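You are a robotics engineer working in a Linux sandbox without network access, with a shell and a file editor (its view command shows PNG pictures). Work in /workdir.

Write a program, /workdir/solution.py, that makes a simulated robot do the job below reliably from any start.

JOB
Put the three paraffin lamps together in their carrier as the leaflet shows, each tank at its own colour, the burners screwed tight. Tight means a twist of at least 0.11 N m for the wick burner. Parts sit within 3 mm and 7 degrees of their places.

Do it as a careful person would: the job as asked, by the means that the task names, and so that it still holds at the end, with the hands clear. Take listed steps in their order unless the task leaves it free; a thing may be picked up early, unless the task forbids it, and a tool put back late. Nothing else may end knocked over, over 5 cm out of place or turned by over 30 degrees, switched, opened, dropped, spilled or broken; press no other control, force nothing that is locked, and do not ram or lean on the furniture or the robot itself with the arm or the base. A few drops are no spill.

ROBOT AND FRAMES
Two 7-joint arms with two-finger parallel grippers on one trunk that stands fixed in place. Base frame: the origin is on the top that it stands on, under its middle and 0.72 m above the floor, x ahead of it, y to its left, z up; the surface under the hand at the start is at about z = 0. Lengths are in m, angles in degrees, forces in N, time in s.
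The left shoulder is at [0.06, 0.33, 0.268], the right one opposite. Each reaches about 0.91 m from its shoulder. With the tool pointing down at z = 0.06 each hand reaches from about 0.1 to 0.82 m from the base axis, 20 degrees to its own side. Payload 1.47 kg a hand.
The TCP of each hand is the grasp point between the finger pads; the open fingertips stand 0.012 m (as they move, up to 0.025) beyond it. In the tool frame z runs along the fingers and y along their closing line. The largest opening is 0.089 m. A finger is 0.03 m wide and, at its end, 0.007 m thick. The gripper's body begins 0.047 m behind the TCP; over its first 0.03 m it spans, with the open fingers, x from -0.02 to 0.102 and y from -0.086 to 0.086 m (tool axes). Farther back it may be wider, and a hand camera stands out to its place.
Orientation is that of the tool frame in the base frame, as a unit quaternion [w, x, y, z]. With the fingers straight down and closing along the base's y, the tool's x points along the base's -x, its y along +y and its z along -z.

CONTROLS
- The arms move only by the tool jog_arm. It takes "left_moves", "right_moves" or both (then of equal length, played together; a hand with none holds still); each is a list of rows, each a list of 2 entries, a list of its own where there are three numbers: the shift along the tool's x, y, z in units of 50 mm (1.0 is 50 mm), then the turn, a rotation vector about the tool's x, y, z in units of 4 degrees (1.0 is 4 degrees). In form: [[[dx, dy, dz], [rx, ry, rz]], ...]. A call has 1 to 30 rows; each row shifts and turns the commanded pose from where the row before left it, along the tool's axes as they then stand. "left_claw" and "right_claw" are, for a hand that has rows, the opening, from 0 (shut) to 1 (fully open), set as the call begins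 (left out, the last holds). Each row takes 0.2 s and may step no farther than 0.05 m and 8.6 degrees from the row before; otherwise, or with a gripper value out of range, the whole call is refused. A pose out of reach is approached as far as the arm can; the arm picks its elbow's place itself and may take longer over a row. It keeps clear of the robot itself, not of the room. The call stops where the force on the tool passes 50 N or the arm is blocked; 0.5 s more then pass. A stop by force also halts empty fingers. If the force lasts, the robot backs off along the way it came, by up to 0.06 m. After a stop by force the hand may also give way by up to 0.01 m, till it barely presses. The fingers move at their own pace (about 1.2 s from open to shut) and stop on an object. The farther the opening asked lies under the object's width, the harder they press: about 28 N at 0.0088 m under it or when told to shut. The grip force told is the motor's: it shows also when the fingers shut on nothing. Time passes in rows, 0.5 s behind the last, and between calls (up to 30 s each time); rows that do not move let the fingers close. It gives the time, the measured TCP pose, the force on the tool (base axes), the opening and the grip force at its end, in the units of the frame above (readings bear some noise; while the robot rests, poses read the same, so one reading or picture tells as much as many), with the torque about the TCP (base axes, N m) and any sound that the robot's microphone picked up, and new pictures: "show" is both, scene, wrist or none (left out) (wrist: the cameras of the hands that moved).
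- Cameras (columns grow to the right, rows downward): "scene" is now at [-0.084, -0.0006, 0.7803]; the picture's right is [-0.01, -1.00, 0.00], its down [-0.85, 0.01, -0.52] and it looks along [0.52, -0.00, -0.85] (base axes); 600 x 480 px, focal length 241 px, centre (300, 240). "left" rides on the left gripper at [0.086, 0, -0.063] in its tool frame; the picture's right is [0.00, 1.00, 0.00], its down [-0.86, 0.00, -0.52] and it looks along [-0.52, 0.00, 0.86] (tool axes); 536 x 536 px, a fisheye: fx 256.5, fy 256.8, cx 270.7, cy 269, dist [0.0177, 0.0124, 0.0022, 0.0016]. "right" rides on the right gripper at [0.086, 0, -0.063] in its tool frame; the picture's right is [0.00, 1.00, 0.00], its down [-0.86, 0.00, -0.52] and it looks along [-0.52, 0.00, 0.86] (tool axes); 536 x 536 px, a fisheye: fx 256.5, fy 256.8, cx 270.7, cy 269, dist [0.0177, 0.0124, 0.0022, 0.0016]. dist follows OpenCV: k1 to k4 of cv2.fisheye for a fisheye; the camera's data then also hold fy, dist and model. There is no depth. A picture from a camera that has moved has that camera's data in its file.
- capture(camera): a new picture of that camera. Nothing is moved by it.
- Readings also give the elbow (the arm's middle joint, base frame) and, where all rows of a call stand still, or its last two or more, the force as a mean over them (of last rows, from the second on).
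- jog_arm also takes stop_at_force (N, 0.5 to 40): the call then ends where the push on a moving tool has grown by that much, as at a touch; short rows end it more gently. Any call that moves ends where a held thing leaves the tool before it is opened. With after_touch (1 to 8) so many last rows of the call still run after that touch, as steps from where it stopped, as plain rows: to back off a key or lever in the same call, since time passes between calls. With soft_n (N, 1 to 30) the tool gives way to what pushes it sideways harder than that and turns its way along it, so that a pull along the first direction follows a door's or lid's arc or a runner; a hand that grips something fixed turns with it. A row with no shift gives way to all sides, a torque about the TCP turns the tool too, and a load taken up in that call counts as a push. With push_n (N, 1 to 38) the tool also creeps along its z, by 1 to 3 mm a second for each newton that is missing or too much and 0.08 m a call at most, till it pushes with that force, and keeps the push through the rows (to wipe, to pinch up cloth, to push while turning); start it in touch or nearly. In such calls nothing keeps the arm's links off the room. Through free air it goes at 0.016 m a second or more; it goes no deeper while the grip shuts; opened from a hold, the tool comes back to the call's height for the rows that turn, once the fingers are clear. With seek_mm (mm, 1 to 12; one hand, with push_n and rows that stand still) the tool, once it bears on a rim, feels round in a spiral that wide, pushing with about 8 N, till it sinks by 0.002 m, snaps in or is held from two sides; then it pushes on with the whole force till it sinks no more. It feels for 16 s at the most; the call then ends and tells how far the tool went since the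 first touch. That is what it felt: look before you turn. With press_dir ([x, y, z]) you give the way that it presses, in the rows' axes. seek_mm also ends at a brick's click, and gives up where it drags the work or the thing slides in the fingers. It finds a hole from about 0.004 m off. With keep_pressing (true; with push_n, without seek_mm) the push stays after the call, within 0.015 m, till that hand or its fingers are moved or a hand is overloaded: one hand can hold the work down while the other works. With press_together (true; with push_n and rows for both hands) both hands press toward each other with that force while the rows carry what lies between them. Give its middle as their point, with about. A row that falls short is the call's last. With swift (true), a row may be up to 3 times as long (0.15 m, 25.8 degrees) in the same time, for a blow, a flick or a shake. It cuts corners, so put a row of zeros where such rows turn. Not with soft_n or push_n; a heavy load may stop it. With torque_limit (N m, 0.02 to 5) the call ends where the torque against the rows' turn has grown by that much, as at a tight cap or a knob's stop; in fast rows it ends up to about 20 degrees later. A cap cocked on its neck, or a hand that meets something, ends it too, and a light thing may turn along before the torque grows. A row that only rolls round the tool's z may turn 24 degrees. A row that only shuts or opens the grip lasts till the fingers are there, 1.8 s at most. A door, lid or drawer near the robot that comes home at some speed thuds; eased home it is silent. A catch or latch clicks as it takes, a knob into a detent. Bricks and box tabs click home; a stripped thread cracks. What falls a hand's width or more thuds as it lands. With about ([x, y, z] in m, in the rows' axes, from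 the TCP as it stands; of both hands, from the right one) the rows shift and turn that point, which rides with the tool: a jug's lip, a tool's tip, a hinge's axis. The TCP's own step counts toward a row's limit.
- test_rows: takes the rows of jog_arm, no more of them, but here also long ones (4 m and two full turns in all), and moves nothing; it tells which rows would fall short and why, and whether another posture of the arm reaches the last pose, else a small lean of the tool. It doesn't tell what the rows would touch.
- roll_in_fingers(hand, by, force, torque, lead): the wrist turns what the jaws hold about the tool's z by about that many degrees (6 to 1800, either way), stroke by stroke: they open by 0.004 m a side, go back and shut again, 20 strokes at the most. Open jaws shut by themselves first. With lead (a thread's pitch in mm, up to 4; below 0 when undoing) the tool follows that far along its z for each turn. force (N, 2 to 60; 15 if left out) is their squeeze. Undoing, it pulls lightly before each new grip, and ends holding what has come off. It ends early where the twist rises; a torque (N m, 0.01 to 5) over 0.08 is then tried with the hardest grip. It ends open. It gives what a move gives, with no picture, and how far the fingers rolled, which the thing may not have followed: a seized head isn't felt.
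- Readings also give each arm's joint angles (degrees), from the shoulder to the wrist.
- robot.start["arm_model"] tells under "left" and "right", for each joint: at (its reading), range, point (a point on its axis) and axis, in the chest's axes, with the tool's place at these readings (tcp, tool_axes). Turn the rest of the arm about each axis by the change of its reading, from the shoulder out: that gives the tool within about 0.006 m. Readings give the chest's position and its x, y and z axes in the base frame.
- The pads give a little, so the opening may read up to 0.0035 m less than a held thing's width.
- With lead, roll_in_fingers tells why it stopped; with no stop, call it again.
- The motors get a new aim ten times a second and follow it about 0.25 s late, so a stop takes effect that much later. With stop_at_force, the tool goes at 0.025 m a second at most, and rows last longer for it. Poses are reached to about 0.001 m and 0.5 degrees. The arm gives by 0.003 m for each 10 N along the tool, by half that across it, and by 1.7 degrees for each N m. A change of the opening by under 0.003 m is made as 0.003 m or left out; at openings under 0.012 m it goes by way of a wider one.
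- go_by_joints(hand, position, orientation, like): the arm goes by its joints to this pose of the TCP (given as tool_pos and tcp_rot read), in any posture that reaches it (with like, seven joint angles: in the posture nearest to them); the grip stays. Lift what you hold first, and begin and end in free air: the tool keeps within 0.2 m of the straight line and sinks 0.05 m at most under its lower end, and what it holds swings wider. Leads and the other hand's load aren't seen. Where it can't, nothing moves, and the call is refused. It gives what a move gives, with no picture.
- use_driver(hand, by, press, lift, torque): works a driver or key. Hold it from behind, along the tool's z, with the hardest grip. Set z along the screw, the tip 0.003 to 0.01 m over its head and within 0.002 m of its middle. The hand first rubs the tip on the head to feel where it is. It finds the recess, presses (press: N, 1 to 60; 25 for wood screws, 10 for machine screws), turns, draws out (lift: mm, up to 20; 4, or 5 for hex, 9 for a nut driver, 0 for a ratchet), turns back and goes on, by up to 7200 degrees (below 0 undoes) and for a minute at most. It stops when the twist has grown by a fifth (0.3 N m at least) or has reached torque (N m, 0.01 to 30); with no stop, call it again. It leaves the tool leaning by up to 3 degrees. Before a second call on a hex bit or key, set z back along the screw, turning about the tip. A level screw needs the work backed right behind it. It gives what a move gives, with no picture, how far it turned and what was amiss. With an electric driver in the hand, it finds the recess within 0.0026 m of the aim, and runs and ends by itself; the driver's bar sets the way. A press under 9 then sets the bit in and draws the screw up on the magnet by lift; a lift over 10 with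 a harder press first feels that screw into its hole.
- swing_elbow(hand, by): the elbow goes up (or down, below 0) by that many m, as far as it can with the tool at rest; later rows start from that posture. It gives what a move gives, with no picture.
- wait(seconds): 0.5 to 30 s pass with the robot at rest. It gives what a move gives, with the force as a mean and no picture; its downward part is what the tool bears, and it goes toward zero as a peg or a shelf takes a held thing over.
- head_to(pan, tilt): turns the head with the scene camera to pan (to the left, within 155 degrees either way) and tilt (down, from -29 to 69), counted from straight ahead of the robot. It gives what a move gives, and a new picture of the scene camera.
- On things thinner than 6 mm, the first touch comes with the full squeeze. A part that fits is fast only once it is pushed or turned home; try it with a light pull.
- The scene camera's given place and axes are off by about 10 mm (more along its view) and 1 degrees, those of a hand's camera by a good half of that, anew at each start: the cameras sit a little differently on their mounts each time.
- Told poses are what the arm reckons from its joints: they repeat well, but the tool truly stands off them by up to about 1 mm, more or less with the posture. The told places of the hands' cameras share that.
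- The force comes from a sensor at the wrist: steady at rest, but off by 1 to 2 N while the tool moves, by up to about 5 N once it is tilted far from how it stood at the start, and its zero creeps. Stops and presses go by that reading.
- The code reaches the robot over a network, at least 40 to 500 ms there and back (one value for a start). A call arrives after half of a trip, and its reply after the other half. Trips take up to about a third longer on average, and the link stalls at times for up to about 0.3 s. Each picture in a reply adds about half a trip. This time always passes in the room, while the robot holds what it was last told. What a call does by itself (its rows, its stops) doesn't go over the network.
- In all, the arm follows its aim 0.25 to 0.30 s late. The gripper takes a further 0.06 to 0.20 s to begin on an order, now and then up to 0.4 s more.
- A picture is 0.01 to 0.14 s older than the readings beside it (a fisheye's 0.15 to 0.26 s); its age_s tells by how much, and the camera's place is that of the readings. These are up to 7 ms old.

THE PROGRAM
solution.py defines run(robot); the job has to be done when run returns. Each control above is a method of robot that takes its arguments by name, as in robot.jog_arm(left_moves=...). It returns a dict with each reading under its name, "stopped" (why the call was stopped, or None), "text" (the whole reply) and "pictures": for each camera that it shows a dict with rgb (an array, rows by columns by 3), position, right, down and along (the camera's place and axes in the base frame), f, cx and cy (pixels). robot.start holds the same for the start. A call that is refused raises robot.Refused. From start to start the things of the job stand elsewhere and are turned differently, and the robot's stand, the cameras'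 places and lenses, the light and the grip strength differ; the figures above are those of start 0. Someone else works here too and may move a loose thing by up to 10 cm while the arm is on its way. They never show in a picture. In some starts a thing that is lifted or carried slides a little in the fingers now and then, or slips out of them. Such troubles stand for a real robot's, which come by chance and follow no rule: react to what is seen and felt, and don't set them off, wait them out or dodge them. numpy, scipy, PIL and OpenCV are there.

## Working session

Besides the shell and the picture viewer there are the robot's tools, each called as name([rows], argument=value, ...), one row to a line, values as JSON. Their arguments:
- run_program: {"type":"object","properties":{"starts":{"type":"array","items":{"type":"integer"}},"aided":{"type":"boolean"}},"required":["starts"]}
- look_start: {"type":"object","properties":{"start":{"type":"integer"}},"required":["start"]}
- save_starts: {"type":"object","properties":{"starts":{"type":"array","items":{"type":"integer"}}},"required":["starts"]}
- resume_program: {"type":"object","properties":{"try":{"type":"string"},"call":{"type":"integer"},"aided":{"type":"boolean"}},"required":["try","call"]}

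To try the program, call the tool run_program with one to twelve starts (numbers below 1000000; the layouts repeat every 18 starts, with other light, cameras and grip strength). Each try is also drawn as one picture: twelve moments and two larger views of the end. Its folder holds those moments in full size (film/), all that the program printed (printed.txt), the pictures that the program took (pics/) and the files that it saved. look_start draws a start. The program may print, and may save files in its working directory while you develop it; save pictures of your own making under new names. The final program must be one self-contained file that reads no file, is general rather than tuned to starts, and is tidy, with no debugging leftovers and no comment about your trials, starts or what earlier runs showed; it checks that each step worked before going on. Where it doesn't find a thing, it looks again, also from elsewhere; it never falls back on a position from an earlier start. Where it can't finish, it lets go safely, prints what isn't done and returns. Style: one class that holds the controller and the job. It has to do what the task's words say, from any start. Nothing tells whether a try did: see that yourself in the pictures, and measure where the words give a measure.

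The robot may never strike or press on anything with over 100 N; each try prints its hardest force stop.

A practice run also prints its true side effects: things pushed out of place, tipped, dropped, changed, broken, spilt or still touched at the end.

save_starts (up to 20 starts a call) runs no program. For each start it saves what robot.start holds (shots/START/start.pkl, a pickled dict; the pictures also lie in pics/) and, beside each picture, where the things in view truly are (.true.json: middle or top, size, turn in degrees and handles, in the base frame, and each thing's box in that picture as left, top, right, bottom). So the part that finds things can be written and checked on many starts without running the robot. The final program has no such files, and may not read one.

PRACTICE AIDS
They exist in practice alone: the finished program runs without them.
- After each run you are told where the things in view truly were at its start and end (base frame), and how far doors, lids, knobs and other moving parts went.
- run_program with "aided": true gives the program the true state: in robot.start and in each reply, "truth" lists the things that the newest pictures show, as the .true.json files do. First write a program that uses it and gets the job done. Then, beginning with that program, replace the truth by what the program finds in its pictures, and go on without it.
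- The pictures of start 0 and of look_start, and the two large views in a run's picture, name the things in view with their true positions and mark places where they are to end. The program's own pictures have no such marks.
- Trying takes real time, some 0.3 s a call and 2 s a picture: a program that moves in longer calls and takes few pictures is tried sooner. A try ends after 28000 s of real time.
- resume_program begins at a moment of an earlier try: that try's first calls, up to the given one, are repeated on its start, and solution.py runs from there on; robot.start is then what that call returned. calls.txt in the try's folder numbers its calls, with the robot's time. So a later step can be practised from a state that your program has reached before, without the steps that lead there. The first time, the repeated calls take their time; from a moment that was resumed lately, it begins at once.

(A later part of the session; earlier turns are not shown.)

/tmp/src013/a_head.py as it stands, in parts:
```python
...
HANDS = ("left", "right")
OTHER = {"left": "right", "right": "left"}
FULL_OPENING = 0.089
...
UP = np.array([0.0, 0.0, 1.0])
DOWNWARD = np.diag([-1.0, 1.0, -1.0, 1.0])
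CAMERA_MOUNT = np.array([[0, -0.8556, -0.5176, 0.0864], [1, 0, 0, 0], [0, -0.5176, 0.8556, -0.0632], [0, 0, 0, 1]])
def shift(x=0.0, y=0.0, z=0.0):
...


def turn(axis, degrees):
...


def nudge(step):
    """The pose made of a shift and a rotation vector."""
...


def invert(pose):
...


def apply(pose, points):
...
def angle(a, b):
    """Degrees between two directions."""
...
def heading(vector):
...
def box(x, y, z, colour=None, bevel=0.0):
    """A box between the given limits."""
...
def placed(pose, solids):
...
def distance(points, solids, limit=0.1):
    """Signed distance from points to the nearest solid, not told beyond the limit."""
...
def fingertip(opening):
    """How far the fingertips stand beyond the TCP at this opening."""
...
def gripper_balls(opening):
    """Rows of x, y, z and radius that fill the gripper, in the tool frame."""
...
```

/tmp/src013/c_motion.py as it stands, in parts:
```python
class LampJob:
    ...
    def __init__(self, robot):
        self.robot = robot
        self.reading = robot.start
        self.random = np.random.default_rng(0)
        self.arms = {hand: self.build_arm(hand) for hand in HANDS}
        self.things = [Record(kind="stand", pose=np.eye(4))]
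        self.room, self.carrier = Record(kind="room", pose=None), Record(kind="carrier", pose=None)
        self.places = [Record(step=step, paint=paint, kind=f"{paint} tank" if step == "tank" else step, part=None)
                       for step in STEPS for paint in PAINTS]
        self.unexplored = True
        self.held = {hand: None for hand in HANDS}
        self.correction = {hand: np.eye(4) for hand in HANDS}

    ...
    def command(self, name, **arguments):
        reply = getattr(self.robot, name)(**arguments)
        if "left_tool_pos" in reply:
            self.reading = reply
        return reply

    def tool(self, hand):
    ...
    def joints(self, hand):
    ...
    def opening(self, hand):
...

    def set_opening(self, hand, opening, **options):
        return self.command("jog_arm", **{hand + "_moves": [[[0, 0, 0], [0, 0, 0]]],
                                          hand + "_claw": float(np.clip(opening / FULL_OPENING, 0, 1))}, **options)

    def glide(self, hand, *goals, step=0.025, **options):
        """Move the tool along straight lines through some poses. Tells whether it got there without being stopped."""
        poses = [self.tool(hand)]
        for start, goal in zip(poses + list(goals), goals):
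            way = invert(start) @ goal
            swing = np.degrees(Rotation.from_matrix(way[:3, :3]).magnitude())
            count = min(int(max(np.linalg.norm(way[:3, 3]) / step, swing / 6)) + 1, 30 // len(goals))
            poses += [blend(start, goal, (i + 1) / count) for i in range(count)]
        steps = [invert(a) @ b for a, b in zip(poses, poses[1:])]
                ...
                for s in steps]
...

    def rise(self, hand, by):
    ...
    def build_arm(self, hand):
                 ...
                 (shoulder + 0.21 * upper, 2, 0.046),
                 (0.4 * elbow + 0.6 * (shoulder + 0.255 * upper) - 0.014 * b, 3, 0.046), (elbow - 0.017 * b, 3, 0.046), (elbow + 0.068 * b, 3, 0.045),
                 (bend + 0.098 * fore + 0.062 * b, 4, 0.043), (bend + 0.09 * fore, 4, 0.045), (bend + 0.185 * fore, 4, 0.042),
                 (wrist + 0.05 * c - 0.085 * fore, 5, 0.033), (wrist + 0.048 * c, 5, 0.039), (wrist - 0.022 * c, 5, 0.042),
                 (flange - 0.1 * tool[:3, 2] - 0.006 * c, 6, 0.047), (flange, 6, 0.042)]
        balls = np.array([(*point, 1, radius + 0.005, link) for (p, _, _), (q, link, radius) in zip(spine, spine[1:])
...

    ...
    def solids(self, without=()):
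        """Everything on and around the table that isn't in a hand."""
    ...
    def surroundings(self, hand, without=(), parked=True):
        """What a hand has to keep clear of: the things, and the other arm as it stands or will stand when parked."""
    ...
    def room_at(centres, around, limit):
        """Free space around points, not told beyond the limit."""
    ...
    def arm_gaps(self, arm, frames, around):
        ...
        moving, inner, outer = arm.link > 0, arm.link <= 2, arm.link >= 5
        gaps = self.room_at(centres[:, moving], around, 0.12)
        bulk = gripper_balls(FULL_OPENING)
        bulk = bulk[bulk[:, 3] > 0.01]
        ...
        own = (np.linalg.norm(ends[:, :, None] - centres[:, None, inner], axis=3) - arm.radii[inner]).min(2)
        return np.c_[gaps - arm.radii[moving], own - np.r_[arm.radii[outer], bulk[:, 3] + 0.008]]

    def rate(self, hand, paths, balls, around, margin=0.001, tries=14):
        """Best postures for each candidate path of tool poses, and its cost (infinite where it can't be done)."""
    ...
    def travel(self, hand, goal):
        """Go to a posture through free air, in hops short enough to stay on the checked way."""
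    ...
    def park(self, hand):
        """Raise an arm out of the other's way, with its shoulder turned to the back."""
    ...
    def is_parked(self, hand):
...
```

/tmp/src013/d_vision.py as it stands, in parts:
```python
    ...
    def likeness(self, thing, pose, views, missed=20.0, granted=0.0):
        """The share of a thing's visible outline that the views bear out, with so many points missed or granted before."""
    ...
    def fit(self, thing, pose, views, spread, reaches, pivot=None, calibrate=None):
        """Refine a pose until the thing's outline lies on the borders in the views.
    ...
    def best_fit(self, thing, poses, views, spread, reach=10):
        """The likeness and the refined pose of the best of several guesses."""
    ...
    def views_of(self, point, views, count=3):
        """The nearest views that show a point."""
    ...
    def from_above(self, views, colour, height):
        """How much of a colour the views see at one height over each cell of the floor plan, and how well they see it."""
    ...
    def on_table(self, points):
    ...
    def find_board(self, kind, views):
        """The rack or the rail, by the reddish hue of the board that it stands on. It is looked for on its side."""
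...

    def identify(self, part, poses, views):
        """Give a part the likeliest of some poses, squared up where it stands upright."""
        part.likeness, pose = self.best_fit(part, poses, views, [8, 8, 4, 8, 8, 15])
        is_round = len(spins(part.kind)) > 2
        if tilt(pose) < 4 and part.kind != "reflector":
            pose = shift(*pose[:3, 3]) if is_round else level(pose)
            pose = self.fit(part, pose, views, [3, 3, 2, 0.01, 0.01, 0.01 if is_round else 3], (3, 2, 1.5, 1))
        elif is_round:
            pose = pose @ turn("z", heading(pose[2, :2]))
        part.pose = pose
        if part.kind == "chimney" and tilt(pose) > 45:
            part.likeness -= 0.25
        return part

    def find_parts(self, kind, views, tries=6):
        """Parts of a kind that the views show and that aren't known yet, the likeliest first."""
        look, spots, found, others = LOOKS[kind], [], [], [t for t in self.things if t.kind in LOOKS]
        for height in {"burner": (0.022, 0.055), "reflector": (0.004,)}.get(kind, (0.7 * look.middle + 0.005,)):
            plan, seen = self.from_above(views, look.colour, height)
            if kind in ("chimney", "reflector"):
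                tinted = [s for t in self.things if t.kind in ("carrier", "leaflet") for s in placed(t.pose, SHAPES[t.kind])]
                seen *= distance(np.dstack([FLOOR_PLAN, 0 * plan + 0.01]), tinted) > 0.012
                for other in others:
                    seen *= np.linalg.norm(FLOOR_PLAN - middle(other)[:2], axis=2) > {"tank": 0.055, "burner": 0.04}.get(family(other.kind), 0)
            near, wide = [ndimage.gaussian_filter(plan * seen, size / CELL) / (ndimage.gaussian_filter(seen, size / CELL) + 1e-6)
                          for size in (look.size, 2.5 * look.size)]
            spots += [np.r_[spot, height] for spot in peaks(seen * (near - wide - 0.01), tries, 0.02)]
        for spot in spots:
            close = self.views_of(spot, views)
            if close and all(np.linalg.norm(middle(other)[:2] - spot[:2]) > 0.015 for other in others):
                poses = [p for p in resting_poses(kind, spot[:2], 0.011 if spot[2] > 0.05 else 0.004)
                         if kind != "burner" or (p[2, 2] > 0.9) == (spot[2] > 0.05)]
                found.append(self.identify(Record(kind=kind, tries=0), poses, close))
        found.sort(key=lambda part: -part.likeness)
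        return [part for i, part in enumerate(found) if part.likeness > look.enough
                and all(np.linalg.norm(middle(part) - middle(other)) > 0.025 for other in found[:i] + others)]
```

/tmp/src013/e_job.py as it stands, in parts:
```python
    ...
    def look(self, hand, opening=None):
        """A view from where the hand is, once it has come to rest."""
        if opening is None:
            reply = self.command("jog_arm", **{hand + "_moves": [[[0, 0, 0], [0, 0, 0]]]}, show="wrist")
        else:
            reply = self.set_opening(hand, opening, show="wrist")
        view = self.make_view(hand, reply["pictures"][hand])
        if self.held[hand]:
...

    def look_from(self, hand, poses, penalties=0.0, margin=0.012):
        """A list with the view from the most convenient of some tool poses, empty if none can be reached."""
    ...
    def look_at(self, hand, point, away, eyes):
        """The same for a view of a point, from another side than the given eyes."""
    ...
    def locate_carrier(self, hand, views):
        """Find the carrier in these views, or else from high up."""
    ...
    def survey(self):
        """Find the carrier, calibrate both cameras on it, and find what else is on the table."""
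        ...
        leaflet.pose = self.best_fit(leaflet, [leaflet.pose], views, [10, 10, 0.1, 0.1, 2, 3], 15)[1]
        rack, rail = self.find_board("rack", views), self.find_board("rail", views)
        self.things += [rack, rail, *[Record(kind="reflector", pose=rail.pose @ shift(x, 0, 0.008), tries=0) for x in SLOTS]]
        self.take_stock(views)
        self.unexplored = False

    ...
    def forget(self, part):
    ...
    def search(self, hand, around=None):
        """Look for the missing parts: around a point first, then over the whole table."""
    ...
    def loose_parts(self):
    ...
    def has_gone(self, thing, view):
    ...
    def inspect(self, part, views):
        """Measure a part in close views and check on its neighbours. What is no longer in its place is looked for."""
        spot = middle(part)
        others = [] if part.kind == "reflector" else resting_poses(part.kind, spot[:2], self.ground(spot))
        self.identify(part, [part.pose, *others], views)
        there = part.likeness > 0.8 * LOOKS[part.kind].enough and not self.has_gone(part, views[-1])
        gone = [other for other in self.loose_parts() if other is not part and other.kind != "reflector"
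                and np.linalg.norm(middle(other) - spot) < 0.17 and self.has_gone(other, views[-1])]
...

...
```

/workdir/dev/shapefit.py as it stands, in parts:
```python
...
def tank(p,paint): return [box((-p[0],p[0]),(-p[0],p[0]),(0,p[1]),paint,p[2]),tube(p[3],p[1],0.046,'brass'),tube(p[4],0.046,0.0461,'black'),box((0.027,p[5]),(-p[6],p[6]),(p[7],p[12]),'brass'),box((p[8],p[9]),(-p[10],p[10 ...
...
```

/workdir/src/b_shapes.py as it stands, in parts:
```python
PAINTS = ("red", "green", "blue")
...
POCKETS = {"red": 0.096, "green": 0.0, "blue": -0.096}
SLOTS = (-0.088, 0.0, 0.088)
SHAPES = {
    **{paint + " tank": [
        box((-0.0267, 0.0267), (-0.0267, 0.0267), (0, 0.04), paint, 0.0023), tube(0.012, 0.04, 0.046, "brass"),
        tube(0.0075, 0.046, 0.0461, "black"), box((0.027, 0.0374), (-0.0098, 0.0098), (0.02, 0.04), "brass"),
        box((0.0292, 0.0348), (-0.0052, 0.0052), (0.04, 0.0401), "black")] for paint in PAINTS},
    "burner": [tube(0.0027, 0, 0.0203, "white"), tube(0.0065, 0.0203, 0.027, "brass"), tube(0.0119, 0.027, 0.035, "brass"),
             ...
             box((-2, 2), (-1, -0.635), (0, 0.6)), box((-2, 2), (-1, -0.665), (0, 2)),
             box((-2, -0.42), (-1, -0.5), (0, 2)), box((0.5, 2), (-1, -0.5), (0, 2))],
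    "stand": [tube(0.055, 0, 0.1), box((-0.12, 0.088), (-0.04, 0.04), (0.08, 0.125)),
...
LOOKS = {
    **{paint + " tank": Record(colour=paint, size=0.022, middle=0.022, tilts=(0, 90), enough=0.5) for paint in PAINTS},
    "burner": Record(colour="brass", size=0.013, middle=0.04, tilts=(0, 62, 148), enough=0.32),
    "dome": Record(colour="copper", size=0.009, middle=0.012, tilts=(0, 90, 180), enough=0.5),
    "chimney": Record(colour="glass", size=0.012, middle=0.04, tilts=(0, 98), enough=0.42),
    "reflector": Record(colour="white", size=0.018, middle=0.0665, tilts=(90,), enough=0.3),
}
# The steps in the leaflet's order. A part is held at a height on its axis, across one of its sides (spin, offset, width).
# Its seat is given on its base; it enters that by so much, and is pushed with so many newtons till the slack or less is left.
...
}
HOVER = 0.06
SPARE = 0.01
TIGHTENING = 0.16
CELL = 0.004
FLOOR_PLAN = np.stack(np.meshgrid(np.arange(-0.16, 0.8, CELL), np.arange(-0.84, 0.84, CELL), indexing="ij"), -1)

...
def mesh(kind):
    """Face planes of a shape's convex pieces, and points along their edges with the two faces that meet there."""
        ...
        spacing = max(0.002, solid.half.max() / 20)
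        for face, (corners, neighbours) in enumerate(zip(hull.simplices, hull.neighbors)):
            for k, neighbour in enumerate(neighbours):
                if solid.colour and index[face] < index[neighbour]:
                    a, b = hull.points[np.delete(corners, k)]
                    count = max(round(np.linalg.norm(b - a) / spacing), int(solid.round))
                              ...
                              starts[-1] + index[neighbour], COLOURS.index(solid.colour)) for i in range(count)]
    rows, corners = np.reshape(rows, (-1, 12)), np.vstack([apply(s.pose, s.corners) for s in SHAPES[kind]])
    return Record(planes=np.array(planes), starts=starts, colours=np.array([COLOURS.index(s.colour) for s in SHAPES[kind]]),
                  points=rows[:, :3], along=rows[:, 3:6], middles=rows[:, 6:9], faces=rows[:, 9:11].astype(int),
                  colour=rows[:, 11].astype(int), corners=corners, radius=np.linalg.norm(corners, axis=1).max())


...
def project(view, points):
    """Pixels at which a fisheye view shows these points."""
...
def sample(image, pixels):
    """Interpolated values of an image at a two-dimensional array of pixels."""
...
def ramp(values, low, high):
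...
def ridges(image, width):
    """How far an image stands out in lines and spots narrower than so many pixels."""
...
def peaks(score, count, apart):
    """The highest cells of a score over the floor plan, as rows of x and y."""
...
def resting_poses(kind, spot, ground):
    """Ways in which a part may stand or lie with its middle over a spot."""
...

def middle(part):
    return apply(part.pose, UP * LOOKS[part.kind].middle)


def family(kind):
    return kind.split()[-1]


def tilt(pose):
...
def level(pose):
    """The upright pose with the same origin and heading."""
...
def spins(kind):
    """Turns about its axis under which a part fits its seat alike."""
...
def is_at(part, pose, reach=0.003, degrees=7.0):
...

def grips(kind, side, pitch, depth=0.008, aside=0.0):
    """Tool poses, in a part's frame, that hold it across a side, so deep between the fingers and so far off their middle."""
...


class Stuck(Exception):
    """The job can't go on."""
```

```bash
cd /workdir; python - <<'E'
def edit(p,*pairs):
    s=open(p).read()
    for a,b in pairs:
        assert s.count(a)==1,(p,a,s.count(a))
        s=s.replace(a,b)
    open(p,'w').write(s)
s=open('src/b_shapes.py').read()
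old=s[s.index("# The steps in the leaflet's order."):s.index("HOVER = 0.06")]
edit('src/b_shapes.py',
('box((-2, -0.42), (-1, -0.5), (0, 2)), box((0.5, 2), (-1, -0.5), (0, 2))]','box((-2, -0.39), (-1, -0.46), (0, 2)), box((0.48, 2), (-1, -0.46), (0, 2))]'),
('tilts=(0, 90), enough=0.5) for paint','tilts=(0, 90, 160), enough=0.5) for paint'),
(old,'''# The steps in the leaflet's order. A part's seat is given on the carrier or on its tank. It enters that by so much,
# and is pushed with so many newtons till the slack or less is left.
STEPS = {
    "tank": Record(spins=2, seat=shift(-0.0045, 0, 0.014), entry=0.0145, push=12, slack=0.005),
    "burner": Record(spins=18, seat=shift(z=0.019), entry=0.027, push=5, slack=0.012),
    "dome": Record(spins=18, seat=shift(z=0.057), entry=0.022, push=4, slack=0.004),
    "reflector": Record(spins=2, seat=shift(0.032, 0, 0.022), entry=0.018, push=5, slack=0.009),
    "chimney": Record(spins=18, seat=shift(z=0.057), entry=0.025, push=4, slack=0.004),
}


def hold(width, middle, frame=DOWNWARD, pitches=(20, 140), bites=BITES, cost=0.0, press=0.0):
    """A way to hold a part across a width, with the tool in a frame at the middle of that width.

    The tool may pitch by so much for a seat and for a stopover. A bite tells how deep the middle lies between the fingers
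    and how far to their side. The hand comes lower by the press, so that the fingers slide on the table.
    """
    return Record(width=width, middle=middle, frame=frame, pitches=pitches, bites=bites, cost=cost, press=press)


HOLDS = {
    "tank": (hold(0.0541, (0, 0, 0.029)), hold(0.0641, (0.005, 0, 0.029), turn("z", 90) @ DOWNWARD, cost=2)),
    "burner": (hold(0.0422, (0, 0, 0.042), pitches=(70, 140)),
               hold(0.0114, (0, 0, 0.0407), DOWNWARD @ turn("x", 90) @ shift(z=-0.0211), (-1, 10), BITES[:1], cost=10)),
    "dome": (hold(0.0269, (0, 0, 0.0185)),),
    "reflector": (hold(0.003, (0, 0, 0.068), turn("z", 90) @ DOWNWARD, (50, -1)),
                  hold(0.0522, (0, 0, 0.0665), DOWNWARD, (70, 90), ((-0.001, 0.0125), (-0.001, -0.0125)), 8, 0.002)),
    "chimney": (hold(0.0296, (0, 0, 0.083)),),
}
'''),
('SLOTS = (-0.088, 0.0, 0.088)\n','SLOTS = (-0.088, 0.0, 0.088)\nBITES = ((0.008, 0), (0.002, 0), (0.004, 0.007), (0.004, -0.007))\n'),
('TIGHTENING = 0.16\n','TIGHTENING = 0.16\nTHREAD_DEGREES = 600\n'),
(s[s.index('def grips('):s.index('class Stuck')],'''def grips(kind, way, pitch, bite):
    """Tool poses, in a part's frame, that hold it in this way."""
    count, (depth, aside) = STEPS[family(kind)].spins, bite
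    return [shift(*way.middle) @ turn("z", 360 * i / count) @ way.frame @ turn("y", pitch)
            @ shift(aside, 0, depth - fingertip(way.width)) for i in range(count)]


'''),
('''def middle(part):
    return apply(part.pose, UP * LOOKS[part.kind].middle)
''','''def middle(part):
    return apply(part.pose, UP * LOOKS[part.kind].middle)


def corners(thing):
    return apply(thing.pose, mesh(thing.kind).corners)
'''),
('''    rows, corners = np.reshape(rows, (-1, 12)), np.vstack([apply(s.pose, s.corners) for s in SHAPES[kind]])''','''    rows, tips = np.reshape(rows, (-1, 12)), np.vstack([apply(s.pose, s.corners) for s in SHAPES[kind]])'''),
('corners=corners, radius=np.linalg.norm(corners, axis=1).max())','corners=tips, radius=np.linalg.norm(tips, axis=1).max())'),
('for face, (corners, neighbours) in','for face, (triangle, neighbours) in'),('np.delete(corners, k)','np.delete(triangle, k)'),
)
s=open('src/c_motion.py').read()
edit('src/c_motion.py',
('''        self.places = [Record(step=step, paint=paint, kind=f"{paint} tank" if step == "tank" else step, part=None)
                       for step in STEPS for paint in PAINTS]
        self.unexplored = True
''','''        self.rail = None
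        self.places = [Record(step=step, paint=paint, kind=f"{paint} tank" if step == "tank" else step,
                              part=None, done=False, retakes=0, turned=0.0) for step in STEPS for paint in PAINTS]
        self.unexplored = True
        self.misses = []
'''),
('''        reply = getattr(self.robot, name)(**arguments)
        if "left_tool_pos" in reply:
            self.reading = reply
        return reply
''','''        self.reading = getattr(self.robot, name)(**arguments)
        return self.reading
'''),
('''        for start, goal in zip(poses + list(goals), goals):
            way = invert(start) @ goal
            swing = np.degrees(Rotation.from_matrix(way[:3, :3]).magnitude())
            count = min(int(max(np.linalg.norm(way[:3, 3]) / step, swing / 6)) + 1, 30 // len(goals))
''','''        for start, goal in zip(poses + list(goals), goals):
            way = invert(start) @ goal
            swing = np.degrees(Rotation.from_matrix(way[:3, :3]).magnitude())
            count = min(int(max(np.linalg.norm(way[:3, 3]) / step, swing / 6)) + 1, 30 if goal is goals[-1] else 10, 31 - len(poses))
'''),
('''                 (0.4 * elbow + 0.6 * (shoulder + 0.255 * upper) - 0.014 * b, 3, 0.046), (elbow - 0.017 * b, 3, 0.046), (elbow + 0.068 * b, 3, 0.045),
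                 (bend + 0.098 * fore + 0.062 * b, 4, 0.043), (bend + 0.09 * fore, 4, 0.045), (bend + 0.185 * fore, 4, 0.042),
''','''                 (0.4 * elbow + 0.6 * (shoulder + 0.255 * upper) - 0.014 * b, 3, 0.046),
                 (elbow - 0.017 * b, 3, 0.046), (elbow + 0.068 * b, 3, 0.045), (bend + 0.098 * fore + 0.062 * b, 4, 0.043),
                 (bend + 0.09 * fore, 4, 0.045), (bend + 0.185 * fore, 4, 0.042),
'''),
('''        gaps = self.room_at(centres[:, moving], around, 0.12)
''','''        elbow_play = 0.015 * np.isin(arm.link, (3, 4))
        gaps = self.room_at(centres[:, moving], around, 0.14) - (arm.radii + elbow_play)[moving]
'''),
('''        return np.c_[gaps - arm.radii[moving], own - np.r_[arm.radii[outer], bulk[:, 3] + 0.008]]''','''        return np.c_[gaps, own - np.r_[arm.radii[outer], bulk[:, 3] + 0.02]]'''),
)
s=open('src/d_vision.py').read()
edit('src/d_vision.py',
(s[s.index('    def identify('):],'''    def identify(self, part, poses, views):
        """Give a part the likeliest of some poses, squared up where it stands upright or lies flat."""
        part.likeness, pose = self.best_fit(part, poses, views, [8, 8, 4, 8, 8, 15])
        is_round, reaches = len(spins(part.kind)) > 2, (3, 2, 1.5, 1)
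        if part.kind == "reflector" and abs(pose[2, 0]) > 0.993:
            spot = apply(pose, UP * LOOKS[part.kind].middle)
            pose = max(resting_poses(part.kind, spot[:2], self.ground(spot)), key=lambda flat: flat[:3, 2] @ pose[:3, 2])
            pose = self.fit(part, pose, views, [3, 3, 0.01, 0.01, 0.01, 20], (12, 8, 5, *reaches))
        elif tilt(pose) < 4:
            pose = shift(*pose[:3, 3]) if is_round else level(pose)
            pose = self.fit(part, pose, views, [3, 3, 2, 0.01, 0.01, 0.01 if is_round else 3], reaches)
        elif is_round:
            pose = pose @ turn("z", heading(pose[2, :2]))
        part.pose = pose
        return part

    def identify_in_slot(self, part, views):
        """Measure a reflector in the rail. It can tip a little there, and the rail may have been shifted."""
        foot = level(part.pose)
        kept = self.fit(part, foot, views, [1, 1, 0.1, 0.1, 1.5, 1], (4, 3, 2, 1.5, 1), foot)
        shifted = self.fit(part, foot, views, [6, 6, 0.1, 0.1, 1.5, 3], (16, 12, 9, 6, 4, 3, 2, 1.5, 1), foot)
        fits = [(self.likeness(part, pose, views), pose) for pose in (kept, shifted)]
        part.likeness, part.pose = fits[int(fits[0][0] < 0.72 * fits[1][0])]
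        return part

    def is_tipped(self, seat, view):
        """Whether the bright edge of a seated reflector, seen from straight above, lies off to the front or the back."""
        shine = 255 * cv2.GaussianBlur(ramp(ridges(view.rgb.min(2).astype(np.float32), 13), 25, 120), (0, 0), 1.3)
        around = np.radians(np.arange(-60, 61, 4))
        edge, leans = 0.0261 * np.c_[0 * around, np.sin(around), np.cos(around)] + 0.0665 * UP, np.arange(-6, 7)
        bright = sample(shine, project(view, [apply(seat @ turn("y", lean), edge) for lean in leans])).mean(1)
        return bright[np.abs(leans) > 2].max() > 2 * bright[np.abs(leans) < 2].max() + 0.04

    def blobs(self, kind, views, count):
        """Points where the views show a patch of about the size and colour of a part."""
        look, spots = LOOKS[kind], []
        for height in {"burner": (0.022, 0.055), "reflector": (0.004,)}.get(kind, (0.7 * look.middle + 0.005,)):
            plan, seen = self.from_above(views, look.colour, height)
            if kind in ("chimney", "reflector"):
                tinted = [s for t in self.things if t.kind in ("carrier", "leaflet") for s in placed(t.pose, SHAPES[t.kind])]
                seen *= distance(np.dstack([FLOOR_PLAN, 0 * plan + 0.01]), tinted) > 0.012
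                for other in self.things:
                    if family(other.kind) in ("tank", "burner"):
                        seen *= np.linalg.norm(FLOOR_PLAN - middle(other)[:2], axis=2) > 0.018 + 1.7 * LOOKS[other.kind].size
            near, wide = [ndimage.gaussian_filter(plan * seen, size) / (ndimage.gaussian_filter(seen, size) + 1e-6)
                          for size in (look.size / CELL, 2.5 * look.size / CELL)]
            spots += [np.r_[spot, height] for spot in peaks(seen * (near - wide - 0.01), count, 0.02)]
        return spots

    def find_parts(self, kind, views, count):
        """Parts of a kind that the views show and that aren't known yet, the likeliest first."""
        found, others = [], [thing for thing in self.things if thing.kind in LOOKS]
        for spot in self.blobs(kind, views, count):
            close = self.views_of(spot, views)
            if close and all(np.linalg.norm(middle(other)[:2] - spot[:2]) > 0.015 for other in others):
                racked, ground = spot[2] > 0.05, self.ground(spot)
                grounds = [0.011] * racked + [0.004] * (not racked) + [ground] * (ground > 0.02)
                poses = [pose for ground in grounds for pose in resting_poses(kind, spot[:2], ground)
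                         if kind != "burner" or (tilt(pose) < 4) == (ground == 0.011)]
                found.append(self.identify(Record(kind=kind, tries=0), poses, close))
                if kind == "chimney" and tilt(found[-1].pose) > 45:
                    found[-1].likeness -= 0.25
        if kind == "reflector":
            found += [self.identify_in_slot(part, self.views_of(middle(part), views)) for part in self.slotted_reflectors()]
        found.sort(key=lambda part: -part.likeness)
        return [part for i, part in enumerate(found) if part.likeness > LOOKS[kind].enough
                and all(np.linalg.norm(middle(part) - middle(other)) > 0.025 for other in found[:i] + others)]

    def slotted_reflectors(self):
        return [Record(kind="reflector", pose=self.rail.pose @ shift(x, 0, 0.008), tries=0) for x in SLOTS]
'''))
s=open('src/e_job.py').read()
head=s[:s.index('    # Seats')]
open('src/e_job.py','w').write(head)
edit('src/e_job.py',
('''        if opening is None:
            reply = self.command("jog_arm", **{hand + "_moves": [[[0, 0, 0], [0, 0, 0]]]}, show="wrist")
        else:
            reply = self.set_opening(hand, opening, show="wrist")
''','''        reply = self.set_opening(hand, 0 if self.held[hand] else opening, show="wrist")
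'''),
('''        rack, rail = self.find_board("rack", views), self.find_board("rail", views)
        self.things += [rack, rail, *[Record(kind="reflector", pose=rail.pose @ shift(x, 0, 0.008), tries=0) for x in SLOTS]]
''','''        rack, self.rail = self.find_board("rack", views), self.find_board("rail", views)
        self.things += [rack, self.rail, *self.slotted_reflectors()]
'''),
('''        others = [] if part.kind == "reflector" else resting_poses(part.kind, spot[:2], self.ground(spot))
        self.identify(part, [part.pose, *others], views)
        there = part.likeness > 0.8 * LOOKS[part.kind].enough and not self.has_gone(part, views[-1])
''','''        if part.kind == "reflector" and tilt(part.pose) < 10:
            self.identify_in_slot(part, views)
        else:
            self.identify(part, [part.pose, *resting_poses(part.kind, spot[:2], self.ground(spot))], views)
        there = part.likeness > 0.8 * LOOKS[part.kind].enough and (part.kind == "reflector" or not self.has_gone(part, views[-1]))
'''))
edit('src/c_motion.py',('''    def set_opening(self, hand, opening, **options):
        return self.command("jog_arm", **{hand + "_moves": [[[0, 0, 0], [0, 0, 0]]],
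                                          hand + "_claw": float(np.clip(opening / FULL_OPENING, 0, 1))}, **options)
''','''    def set_opening(self, hand, opening, **options):
        """Stand still while the fingers go to an opening, or stay as they are for None."""
        if opening is not None:
            options[hand + "_claw"] = float(np.clip(opening / FULL_OPENING, 0, 1))
        return self.command("jog_arm", **{hand + "_moves": [[[0, 0, 0], [0, 0, 0]]]}, **options)
'''))
E
cat > src/f_plan.py <<'E'
    # Seats

    def place(self, step, paint):
        return next(place for place in self.places if (place.step, place.paint) == (step, paint))

    def base(self, place):
        return self.carrier if place.step == "tank" else self.place("tank", place.paint).part

    def seat(self, place):
        return level(self.base(place).pose) @ shift(y=POCKETS[place.paint] * (place.step == "tank")) @ STEPS[place.step].seat

    def relocate(self, thing, pose):
        """Note a thing's new pose, and with it that of all that sits on it."""
        for place in self.places:
            if place.part and self.base(place) is thing:
                self.relocate(place.part, pose @ invert(thing.pose) @ place.part.pose)
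        thing.pose = pose

    def measure_base(self, place, view):
        """Refine where the seat's base stands. Tells whether it is about where it was."""
        if self.has_gone(self.carrier, view):
            self.relocate(self.carrier, self.locate_carrier(view.hand, [view]))
            return False
        base = self.base(place)
        self.relocate(base, self.fit(base, base.pose, [view], [2, 2, 0.05, 0.01, 0.01, 1], (5, 3, 2, 1.5, 1, 1)))
        return True

    # Planning

    def hands_for(self, part):
        """Both hands, the nearer one first unless only the other is at work."""
        leftward = middle(part)[1] - self.room.pose[1, 3] + 0.15 * (int(self.is_parked("right")) - int(self.is_parked("left")))
        return HANDS if leftward > 0 else HANDS[::-1]

    def rate_taking(self, hand, part, tools, width):
        """The postures in which to hover before taking a part at each of these tool poses, and the costs."""
        paths = [[tool @ shift(z=-HOVER), tool @ shift(z=-0.02), tool, shift(z=0.05) @ tool] for tool in tools]
        balls = np.vstack([gripper_balls(width + SPARE), gripper_balls(width)])
        postures, costs = self.rate(hand, paths, balls, self.surroundings(hand, [part]))
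        for miss in self.misses:
            costs += 6 * np.exp(-np.sum(((np.array(tools) - miss) * [3, 3, 3, 30]) ** 2, (1, 2)))
        return postures[:, 0], costs

    def rate_setting(self, hand, part, grip, width, goals, entry):
        """The same for setting a held part down at each goal and each of its spins, with the tool poses."""
        tools = [goal @ spin @ grip for goal in goals for spin in spins(part.kind)]
        balls = np.vstack([gripper_balls(width + SPARE), gripper_balls(width)])
        paths = [[shift(z=entry + 0.02) @ tool, shift(z=0.003 * (tilt(goals[0]) > 45)) @ tool] for tool in tools]
        postures, costs = self.rate(hand, paths, balls, self.surroundings(hand, [part]), 0.0005)
        return postures[:, 0], costs, tools

    def stopovers(self, hand, part, lean):
        """Resting poses with this lean, on the bare table near a part, from which the hand can take it more easily."""
        spots = FLOOR_PLAN[::14, ::14].reshape(-1, 2)
        over = np.c_[spots, np.full(len(spots), 0.065)]
        room, reach = distance(over, self.solids([part, self.room])), np.linalg.norm(spots - self.arms[hand].points[1, :2], axis=1)
        costs = np.linalg.norm(spots - middle(part)[:2], axis=1) + 2 * np.abs(reach - 0.38) - 6 * room
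        inside = np.all([self.on_table(over + edge) for edge in 0.08 * np.r_[np.eye(3), -np.eye(3)]], 0)
        goals = [pose for i in [i for i in np.argsort(costs) if room[i] > 0.066 and inside[i]][:6]
                 for pose in resting_poses(part.kind, spots[i], 0) if abs(tilt(pose) - lean) < 1]
        if not goals:
            return []
        way, pitch = HOLDS[family(part.kind)][part.kind == "reflector"], max(lean - 40, 0)
        options = [grip for signed in {pitch, -pitch} for bite in way.bites[:2]
                   for grip in grips(part.kind, way, signed, bite)[::3]]
        costs = self.rate_taking(hand, part, [goal @ grip for goal in goals for grip in options], way.width)[1]
        costs = costs.reshape(len(goals), -1).min(1)
        return [goals[i] for i in np.argsort(costs)[:4] if np.isfinite(costs[i])]

    def plan_with(self, hand, part, goals, final, steepest=180):
        """The cheapest way for a hand to take a part so that it can be set at one of the goals."""
        step, best, lying = STEPS[family(part.kind)], Record(cost=np.inf), tilt(part.pose) > 30
        choices = [(abs(pitch) / 12 + way.cost + 2.5 * (bite != BITES[0])
                    + 3 * (part.kind == "burner" and bool(pitch or bite[1])), way, pitch, bite)
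                   for way in HOLDS[family(part.kind)] for pitch in range(-140, 141, 10) for bite in way.bites
                   if abs(pitch) <= min(way.pitches[not final], steepest) and (lying or bite == BITES[0])]
        for penalty, way, pitch, bite in sorted(choices, key=lambda choice: choice[0]):
            if best.cost < penalty + 4.5 or not goals:
                break
            options = grips(part.kind, way, pitch, bite)
            postures, costs = self.rate_taking(hand, part, [part.pose @ grip for grip in options], way.width)
            for i in np.argsort(costs)[:1 if step.spins > 2 else 2]:
                if penalty + costs[i] + 1 < best.cost:
                    cost = penalty + costs[i] + self.rate_setting(hand, part, options[i], way.width, goals, step.entry)[1].min()
                    if cost < best.cost:
                        best = Record(cost=cost, hand=hand, grip=options[i], way=way, pitch=pitch, goals=goals, final=final,
                                      posture=postures[i], hover=part.pose @ options[i] @ shift(z=-HOVER))
        return best

    def plan(self, part, place, hands):
        """How to take a part to its seat or, where that can't be done in one go, to a stopover. None if there is no way."""
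        leans = [lean for lean in LOOKS[part.kind].tilts[:2] if lean or part.kind != "burner"]
        for lean in [None] * (place is not None) + leans:
            best = Record(cost=np.inf)
            for hand in hands:
                if best.cost > 11:
                    goals = [self.seat(place)] if lean is None else self.stopovers(hand, part, lean)
                    plan = self.plan_with(hand, part, goals, lean is None)
                    plan.cost += 3 * (hand != hands[0])
                    best = min(best, plan, key=lambda plan: plan.cost)
            if np.isfinite(best.cost):
                return best
        return None

    def plan_push(self, hand, part):
        """The cheapest stroke of a hand's shut fingers that shoves a part toward free table."""
        centre, others, paths, penalties = middle(part), self.solids([part, self.room]), [], []
        height = max(centre[2] - 0.004, corners(part)[:, 2].min() + 0.003)
        for yaw in range(0, 360, 20):
            frame = shift(*centre[:2], height) @ turn("z", yaw)
            track = apply(frame, [(x, 0, 0.01) for x in (0, 0.015, 0.03, 0.045, 0.06)])
            room, behind = distance(track, others), apply(invert(frame), corners(part))[:, 0].min() - 0.012
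            if room.min() > min(room[0] - 0.003, 0.03) and self.on_table(apply(frame, [0.13, 0, 0])):
                for back, aside, roll in itertools.product((0, 25), (0, -30, 30), (90, -90)):
                    tool = (frame @ shift(behind, 0, 0.007 * bool(aside)) @ turn("y", -back) @ turn("x", aside)
                            @ turn("z", roll) @ DOWNWARD @ shift(z=-fingertip(0)))
                    paths.append([tool @ shift(z=-HOVER), tool, shift(*0.06 * frame[:3, 0]) @ tool])
                    penalties.append((back + abs(aside)) / 20 - 100 * room[-1])
        if not paths:
            return Record(cost=np.inf)
        postures, costs = self.rate(hand, paths, gripper_balls(0), self.surroundings(hand, [part]))
        best = np.argmin(costs + penalties)
        return Record(cost=costs[best] + penalties[best], hand=hand, posture=postures[best, 0], path=paths[best])

E
cat > src/g_job.py <<'E'
    # Handling

    def push_aside(self, part):
        """Shove a part that can't be taken as it lies, and find it again."""
        plan = min((self.plan_push(hand, part) for hand in HANDS), key=lambda plan: plan.cost)
        if not (np.isfinite(plan.cost) and self.park(OTHER[plan.hand])):
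            return
        self.set_opening(plan.hand, 0)
        if self.travel(plan.hand, plan.posture):
            if self.glide(plan.hand, *plan.path[:2], stop_at_force=6):
                self.glide(plan.hand, plan.path[2], stop_at_force=6)
            self.glide(plan.hand, self.tool(plan.hand) @ shift(z=-HOVER))
            self.forget(part)
            self.search(plan.hand, middle(part) + (plan.path[2] - plan.path[1])[:3, 3])

    def approach(self, part, place):
        """Measure a part from two sides and bring an open hand over it. Gives the plan for it, or None."""
        hands, views = self.hands_for(part), []
        plan, target = self.plan(part, place, hands), np.r_[middle(part)[:2], corners(part)[:, 2].max()]
        if plan is None:
            for _ in range(2):
                views += self.look_at(hands[0], target, 0.12, [view.pose[:3, 3] for view in views])
            if views and not self.inspect(part, views):
                return None
            plan = self.plan(part, place, hands)
        if plan is None or part.tries > 4 and tilt(part.pose) > 30:
            return self.push_aside(part)
        hand = plan.hand
        if not self.park(OTHER[hand]):
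            return None
        views = self.look_at(hand, target, 0.07, [(plan.hover @ CAMERA_MOUNT)[:3, 3]])
        for _ in range(3):
            if not self.travel(hand, plan.posture):
                self.misses.append(part.pose @ plan.grip)
                return None
            views.append(self.look(hand, plan.way.width + SPARE))
            plan = self.inspect(part, views[-2:]) and self.plan(part, place, (hand,))
            if not plan:
                return None
            if (np.abs(plan.posture - self.joints(hand)).max() < 0.5 and abs(self.opening(hand) - plan.way.width - SPARE) < 0.004
                    and np.linalg.norm((plan.hover - self.tool(hand))[:3, 3]) < 0.015):
                return plan
        return None

    def grasp(self, part, plan):
        """Go down on a part and shut the fingers. If they don't find it, they open and come back."""
        hand, width, goal = plan.hand, plan.way.width, part.pose @ plan.grip
        self.glide(hand, goal @ shift(z=0.01 - HOVER), shift(z=-plan.way.press) @ goal, stop_at_force=8)
        if np.linalg.norm((self.tool(hand) - goal)[:3, 3]) < 0.003 + plan.way.press:
            self.set_opening(hand, 0)
            if abs(self.opening(hand) - width) < min(0.004, 0.5 * width):
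                miss = invert(self.tool(hand)) @ goal
                pitch = Rotation.from_matrix(miss[:3, :3]).as_rotvec()[1]
                part.grip = nudge([miss[0, 3], 0, miss[2, 3], 0, pitch, 0]) @ invert(plan.grip)
                part.width, self.held[hand] = self.opening(hand), part
                return True
            self.set_opening(hand, width + SPARE)
        self.glide(hand, plan.hover)
        self.misses.append(goal)
        return False

    def is_holding(self, hand):
        """Whether the part is still between the fingers. A stop may have halted them, so then they are told again to shut."""
        if self.reading["stopped"]:
            self.set_opening(hand, 0)
        return self.opening(hand) > 0.5 * self.held[hand].width

    def has_lost(self, hand):
        """Whether the part has left the fingers. If so, it is looked for."""
        if self.is_holding(hand):
            return False
        self.forget(self.held[hand])
        self.held[hand] = None
        self.set_opening(hand, 0.06)
        self.search(hand, self.tool(hand)[:3, 3])
        return True

    def release(self, hand):
        """Open the fingers and go straight up."""
        part, self.held[hand] = self.held[hand], None
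        part.pose = self.tool(hand) @ part.grip
        if self.opening(hand) < part.width + 0.006:
            self.set_opening(hand, part.width + SPARE)
        self.rise(hand, HOVER)

    def carry(self, hand, goals, entry):
        """Take the held part to hover over one of the goals. Gives the goal that it hovers over, or None."""
        part = self.held[hand]
        foot = (self.tool(hand) @ part.grip)[2, 3]
        self.rise(hand, max(0.05, goals[0][2, 3] + entry + 0.025 - foot))
        postures, costs, tools = self.rate_setting(hand, part, invert(part.grip), part.width, goals, entry)
        for i in np.argsort(costs)[:4]:
            if self.is_holding(hand) and np.isfinite(costs[i]) and self.travel(hand, postures[i]):
                return tools[i] @ part.grip
        return None

    def measure_held(self, view):
        """Refine how the part sits in the fingers, where it may have slid."""
        part = self.held[view.hand]
        pose = self.fit(part, part.pose, [view], [3, 0.3, 3, 0.05, 0.4, 0.3], (7, 5, 3, 2, 1.5, 1), view.tool @ shift(z=0.015))
        if part.width > 0.005 and self.likeness(part, pose, [view]) > 0.15:
            part.pose, part.grip = pose, invert(view.tool) @ pose

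    def lower(self, hand, goal, entry, push):
        """Let the held part slowly down until it touches. Gives how far it then stands above the goal, or None."""
        part = self.held[hand]
        tool = goal @ invert(part.grip)
        self.glide(hand, shift(z=entry + 0.007) @ tool)
        if self.glide(hand, shift(z=entry + 0.005) @ tool, shift(z=-0.008) @ tool, step=0.0013, stop_at_force=push):
            return None
        return (self.tool(hand) @ part.grip)[2, 3] - goal[2, 3]

    def insert(self, hand, place, spin):
        """Set the held part into its seat, looking again and shifting a little whenever it lands on the rim."""
        step, part = STEPS[place.step], self.held[hand]
        stride = (0.0012, 0.0035, 0) if part.kind == "reflector" else (0.001, 0.001, 0)
        for x, y in ((0, 0), (0, 0), (0, 1), (0, -1), (1, 0), (-1, 0), (0, 2), (0, -2), (2, 0), (-2, 0)):
            view = self.look(hand)
            if not (self.is_holding(hand) and self.measure_base(place, view)):
                return False
            self.measure_held(view)
            gap = self.lower(hand, self.seat(place) @ shift(*np.multiply(stride, (x, y, 0))) @ spin, step.entry, step.push)
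            if gap is not None and gap < step.slack:
                return self.is_holding(hand)
            self.rise(hand, self.seat(place)[2, 3] + step.entry + 0.015 - (self.tool(hand) @ part.grip)[2, 3])
        return False

    def screw(self, hand, place):
        """Turn the held burner until it is tight. If it binds too early it isn't on its thread, and is turned back."""
        for _ in range(4):
            reply = self.command("roll_in_fingers", hand=hand, by=1500, force=20, torque=TIGHTENING, lead=2.0)
            place.turned += reply["fingers rolled"]
            if "rose to the torque" in reply["text"]:
                if place.turned > THREAD_DEGREES:
                    return True
                self.command("roll_in_fingers", hand=hand, by=-place.turned - 90, force=20, lead=-2.0)
                place.turned = 0.0
        return False

    def is_seated(self, place, part, view):
        """Whether a part that has been let go sits in its seat. It is measured anew if it doesn't seem to."""
        seat = self.seat(place)
        spin = max(spins(part.kind), key=lambda spin: (seat @ spin)[:3, 0] @ part.pose[:3, 0])
        part.pose = self.fit(part, seat @ spin, [view], [1.5, 1.5, 0.3, 0.5, 0.5, 1], (4, 3, 2, 1.5, 1))
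        if is_at(part, seat) and not self.has_gone(part, view):
            return True
        views = [view] + self.look_at(view.hand, middle(part), 0.1, [view.pose[:3, 3]])
        return self.inspect(part, views) and self.measure_base(place, views[-1]) and is_at(part, self.seat(place))

    def finish(self, hand, place):
        """Let go of a part that has gone into its seat. A burner is screwed down first if the hand is square over it."""
        part, seat = self.held[hand], self.seat(place)
        if part.kind == "burner":
            over = invert(seat) @ self.tool(hand)
            square = np.linalg.norm(over[:2, 3]) < 0.002 and over[2, 3] < 0.066 and angle(over[:3, 2], -UP) < 2
            place.done = square and self.screw(hand, place)
        self.release(hand)
        if part.kind in ("burner", "reflector"):
            place.part, part.pose = part, seat
            place.done = place.done or part.kind == "reflector"
        elif self.is_seated(place, part, self.look(hand)):
            place.part, place.done = part, True

    def put_down(self, hand, goals):
        """Set the held part down at one of the goals, or else right below the hand."""
        part = self.held[hand]
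        goal = self.carry(hand, goals, 0.03) if goals else None
        if self.has_lost(hand):
            return
        self.measure_held(self.look(hand))
        if goal is None:
            goal = shift(z=self.ground(middle(part)) - corners(part)[:, 2].min()) @ part.pose
        self.lower(hand, goal, 0.03 if part.kind in ("burner", "reflector") else 0.005, 4)
        self.release(hand)

    # The job

    def install(self, part, place):
        """One try at bringing a part into its place, or at least nearer to that. Without a place it is set aside."""
        plan = self.approach(part, place)
        if plan is None or not self.grasp(part, plan):
            return
        hand, origin = plan.hand, part.pose
        if not plan.final:
            return self.put_down(hand, plan.goals)
        for _ in range(2):
            goal = self.carry(hand, [self.seat(place)], STEPS[place.step].entry)
            if goal is not None and self.insert(hand, place, invert(self.seat(place)) @ goal):
                return self.finish(hand, place)
            if self.has_lost(hand):
                return
        self.put_down(hand, [origin])

    def retake(self, place):
        """Take a seated part again from above: a burner to screw it down, a reflector by its top to set it upright."""
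        part, is_burner = place.part, place.step == "burner"
        place.retakes += 1
        part.pose = self.seat(place) @ shift(z=0.003 if is_burner else 0.018)
        for hand in self.hands_for(part):
            plan = self.plan_with(hand, part, [part.pose], True, 0 if is_burner else 20)
            if np.isfinite(plan.cost) and self.park(OTHER[hand]) and self.travel(hand, plan.posture):
                view = self.look(hand, plan.way.width + SPARE * (1 if is_burner else 2.3))
                if self.measure_base(place, view) and self.grasp(part, plan):
                    self.finish(hand, place)
                return

    def review_reflectors(self):
        """Look down on each reflector. One that has tipped is to be set upright, for which its chimney has to come off."""
        for place in self.places:
            if place.step == "reflector" and place.retakes < 3:
                eye = self.seat(place) @ shift(z=0.25)
                poses = [eye @ turn("z", yaw) @ DOWNWARD @ turn("y", pitch) @ shift(*-CAMERA_MOUNT[:3, 3])
                         for yaw in range(0, 360, 30) for pitch in (0, 20)]
                for view in self.look_from(self.hands_for(place.part)[0], poses):
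                    if self.measure_base(place, view) and self.is_tipped(self.seat(place), view):
                        place.done = False
                        self.take_off(self.place("chimney", place.paint))

    def take_off(self, place):
        """Set a seated part aside."""
        part, place.part, place.done = place.part, None, False
        for _ in range(3):
            if any(part is other for other in self.loose_parts()) and is_at(part, self.seat(place), 0.01):
                self.install(part, None)

    def do_step(self, step):
        """Fill the three places of a step."""
        for _ in range(18):
            places = [place for place in self.places if place.step == step and not place.done]
            pairs = [(part, place) for part in self.loose_parts() for place in places if place.kind == part.kind]
            seated = [place for place in places if place.part]
            if not places:
                return
            if seated and seated[0].retakes < 4:
                self.retake(seated[0])
            elif seated:
                seated[0].done = step == "reflector"
            elif pairs:
                part, place = min(pairs, key=lambda pair: self.urgency(*pair))
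                part.tries += 1
                self.install(part, place)
            else:
                self.search("left" if step in ("tank", "burner") else "right")
                if all(family(part.kind) != step for part in self.loose_parts()):
                    raise Stuck(f"a {step} can't be found")
        if any(place.step == step and not place.done for place in self.places):
            raise Stuck(f"a {step} can't be put in")

    def urgency(self, part, place):
        """A rank for taking this part to this place next, the lowest first: tall parts, and places far from the parts."""
        if is_at(part, self.seat(place), 0.01, 20):
            return part.tries - 3
        leftward = middle(part)[1] - self.room.pose[1, 3]
        return part.tries + np.sign(leftward) * POCKETS[place.paint] - corners(part)[:, 2].max() + 0.1 * abs(leftward)

    def undone(self):
        return [place for place in self.places if not place.done]

    def run(self):
        try:
            self.survey()
            while self.undone():
                step = self.undone()[0].step
                self.do_step(step)
                if step in ("reflector", "chimney"):
                    self.review_reflectors()
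        except (Stuck, self.robot.Refused) as problem:
            print("Giving up:", problem)
        for hand in HANDS:
            if self.held[hand]:
                self.put_down(hand, [])
            self.park(hand)
        left = [f"{place.step} of the {place.paint} lamp" for place in self.undone()]
        print("Not done: " + ", ".join(left) if left else "The three lamps are put together.")
E
cat src/[a-z]_*.py > /tmp/s.py; python -m pyflakes /tmp/s.py 2>&1 | head; python -c "import ast;ast.parse(open('/tmp/s.py').read())"; awk 'length>132' /tmp/s.py | cut -c1-80
```

```text
python3.13: No module named pyflakes
            count = min(int(max(np.linalg.norm(way[:3, 3]) / step, swing / 6)) +
```

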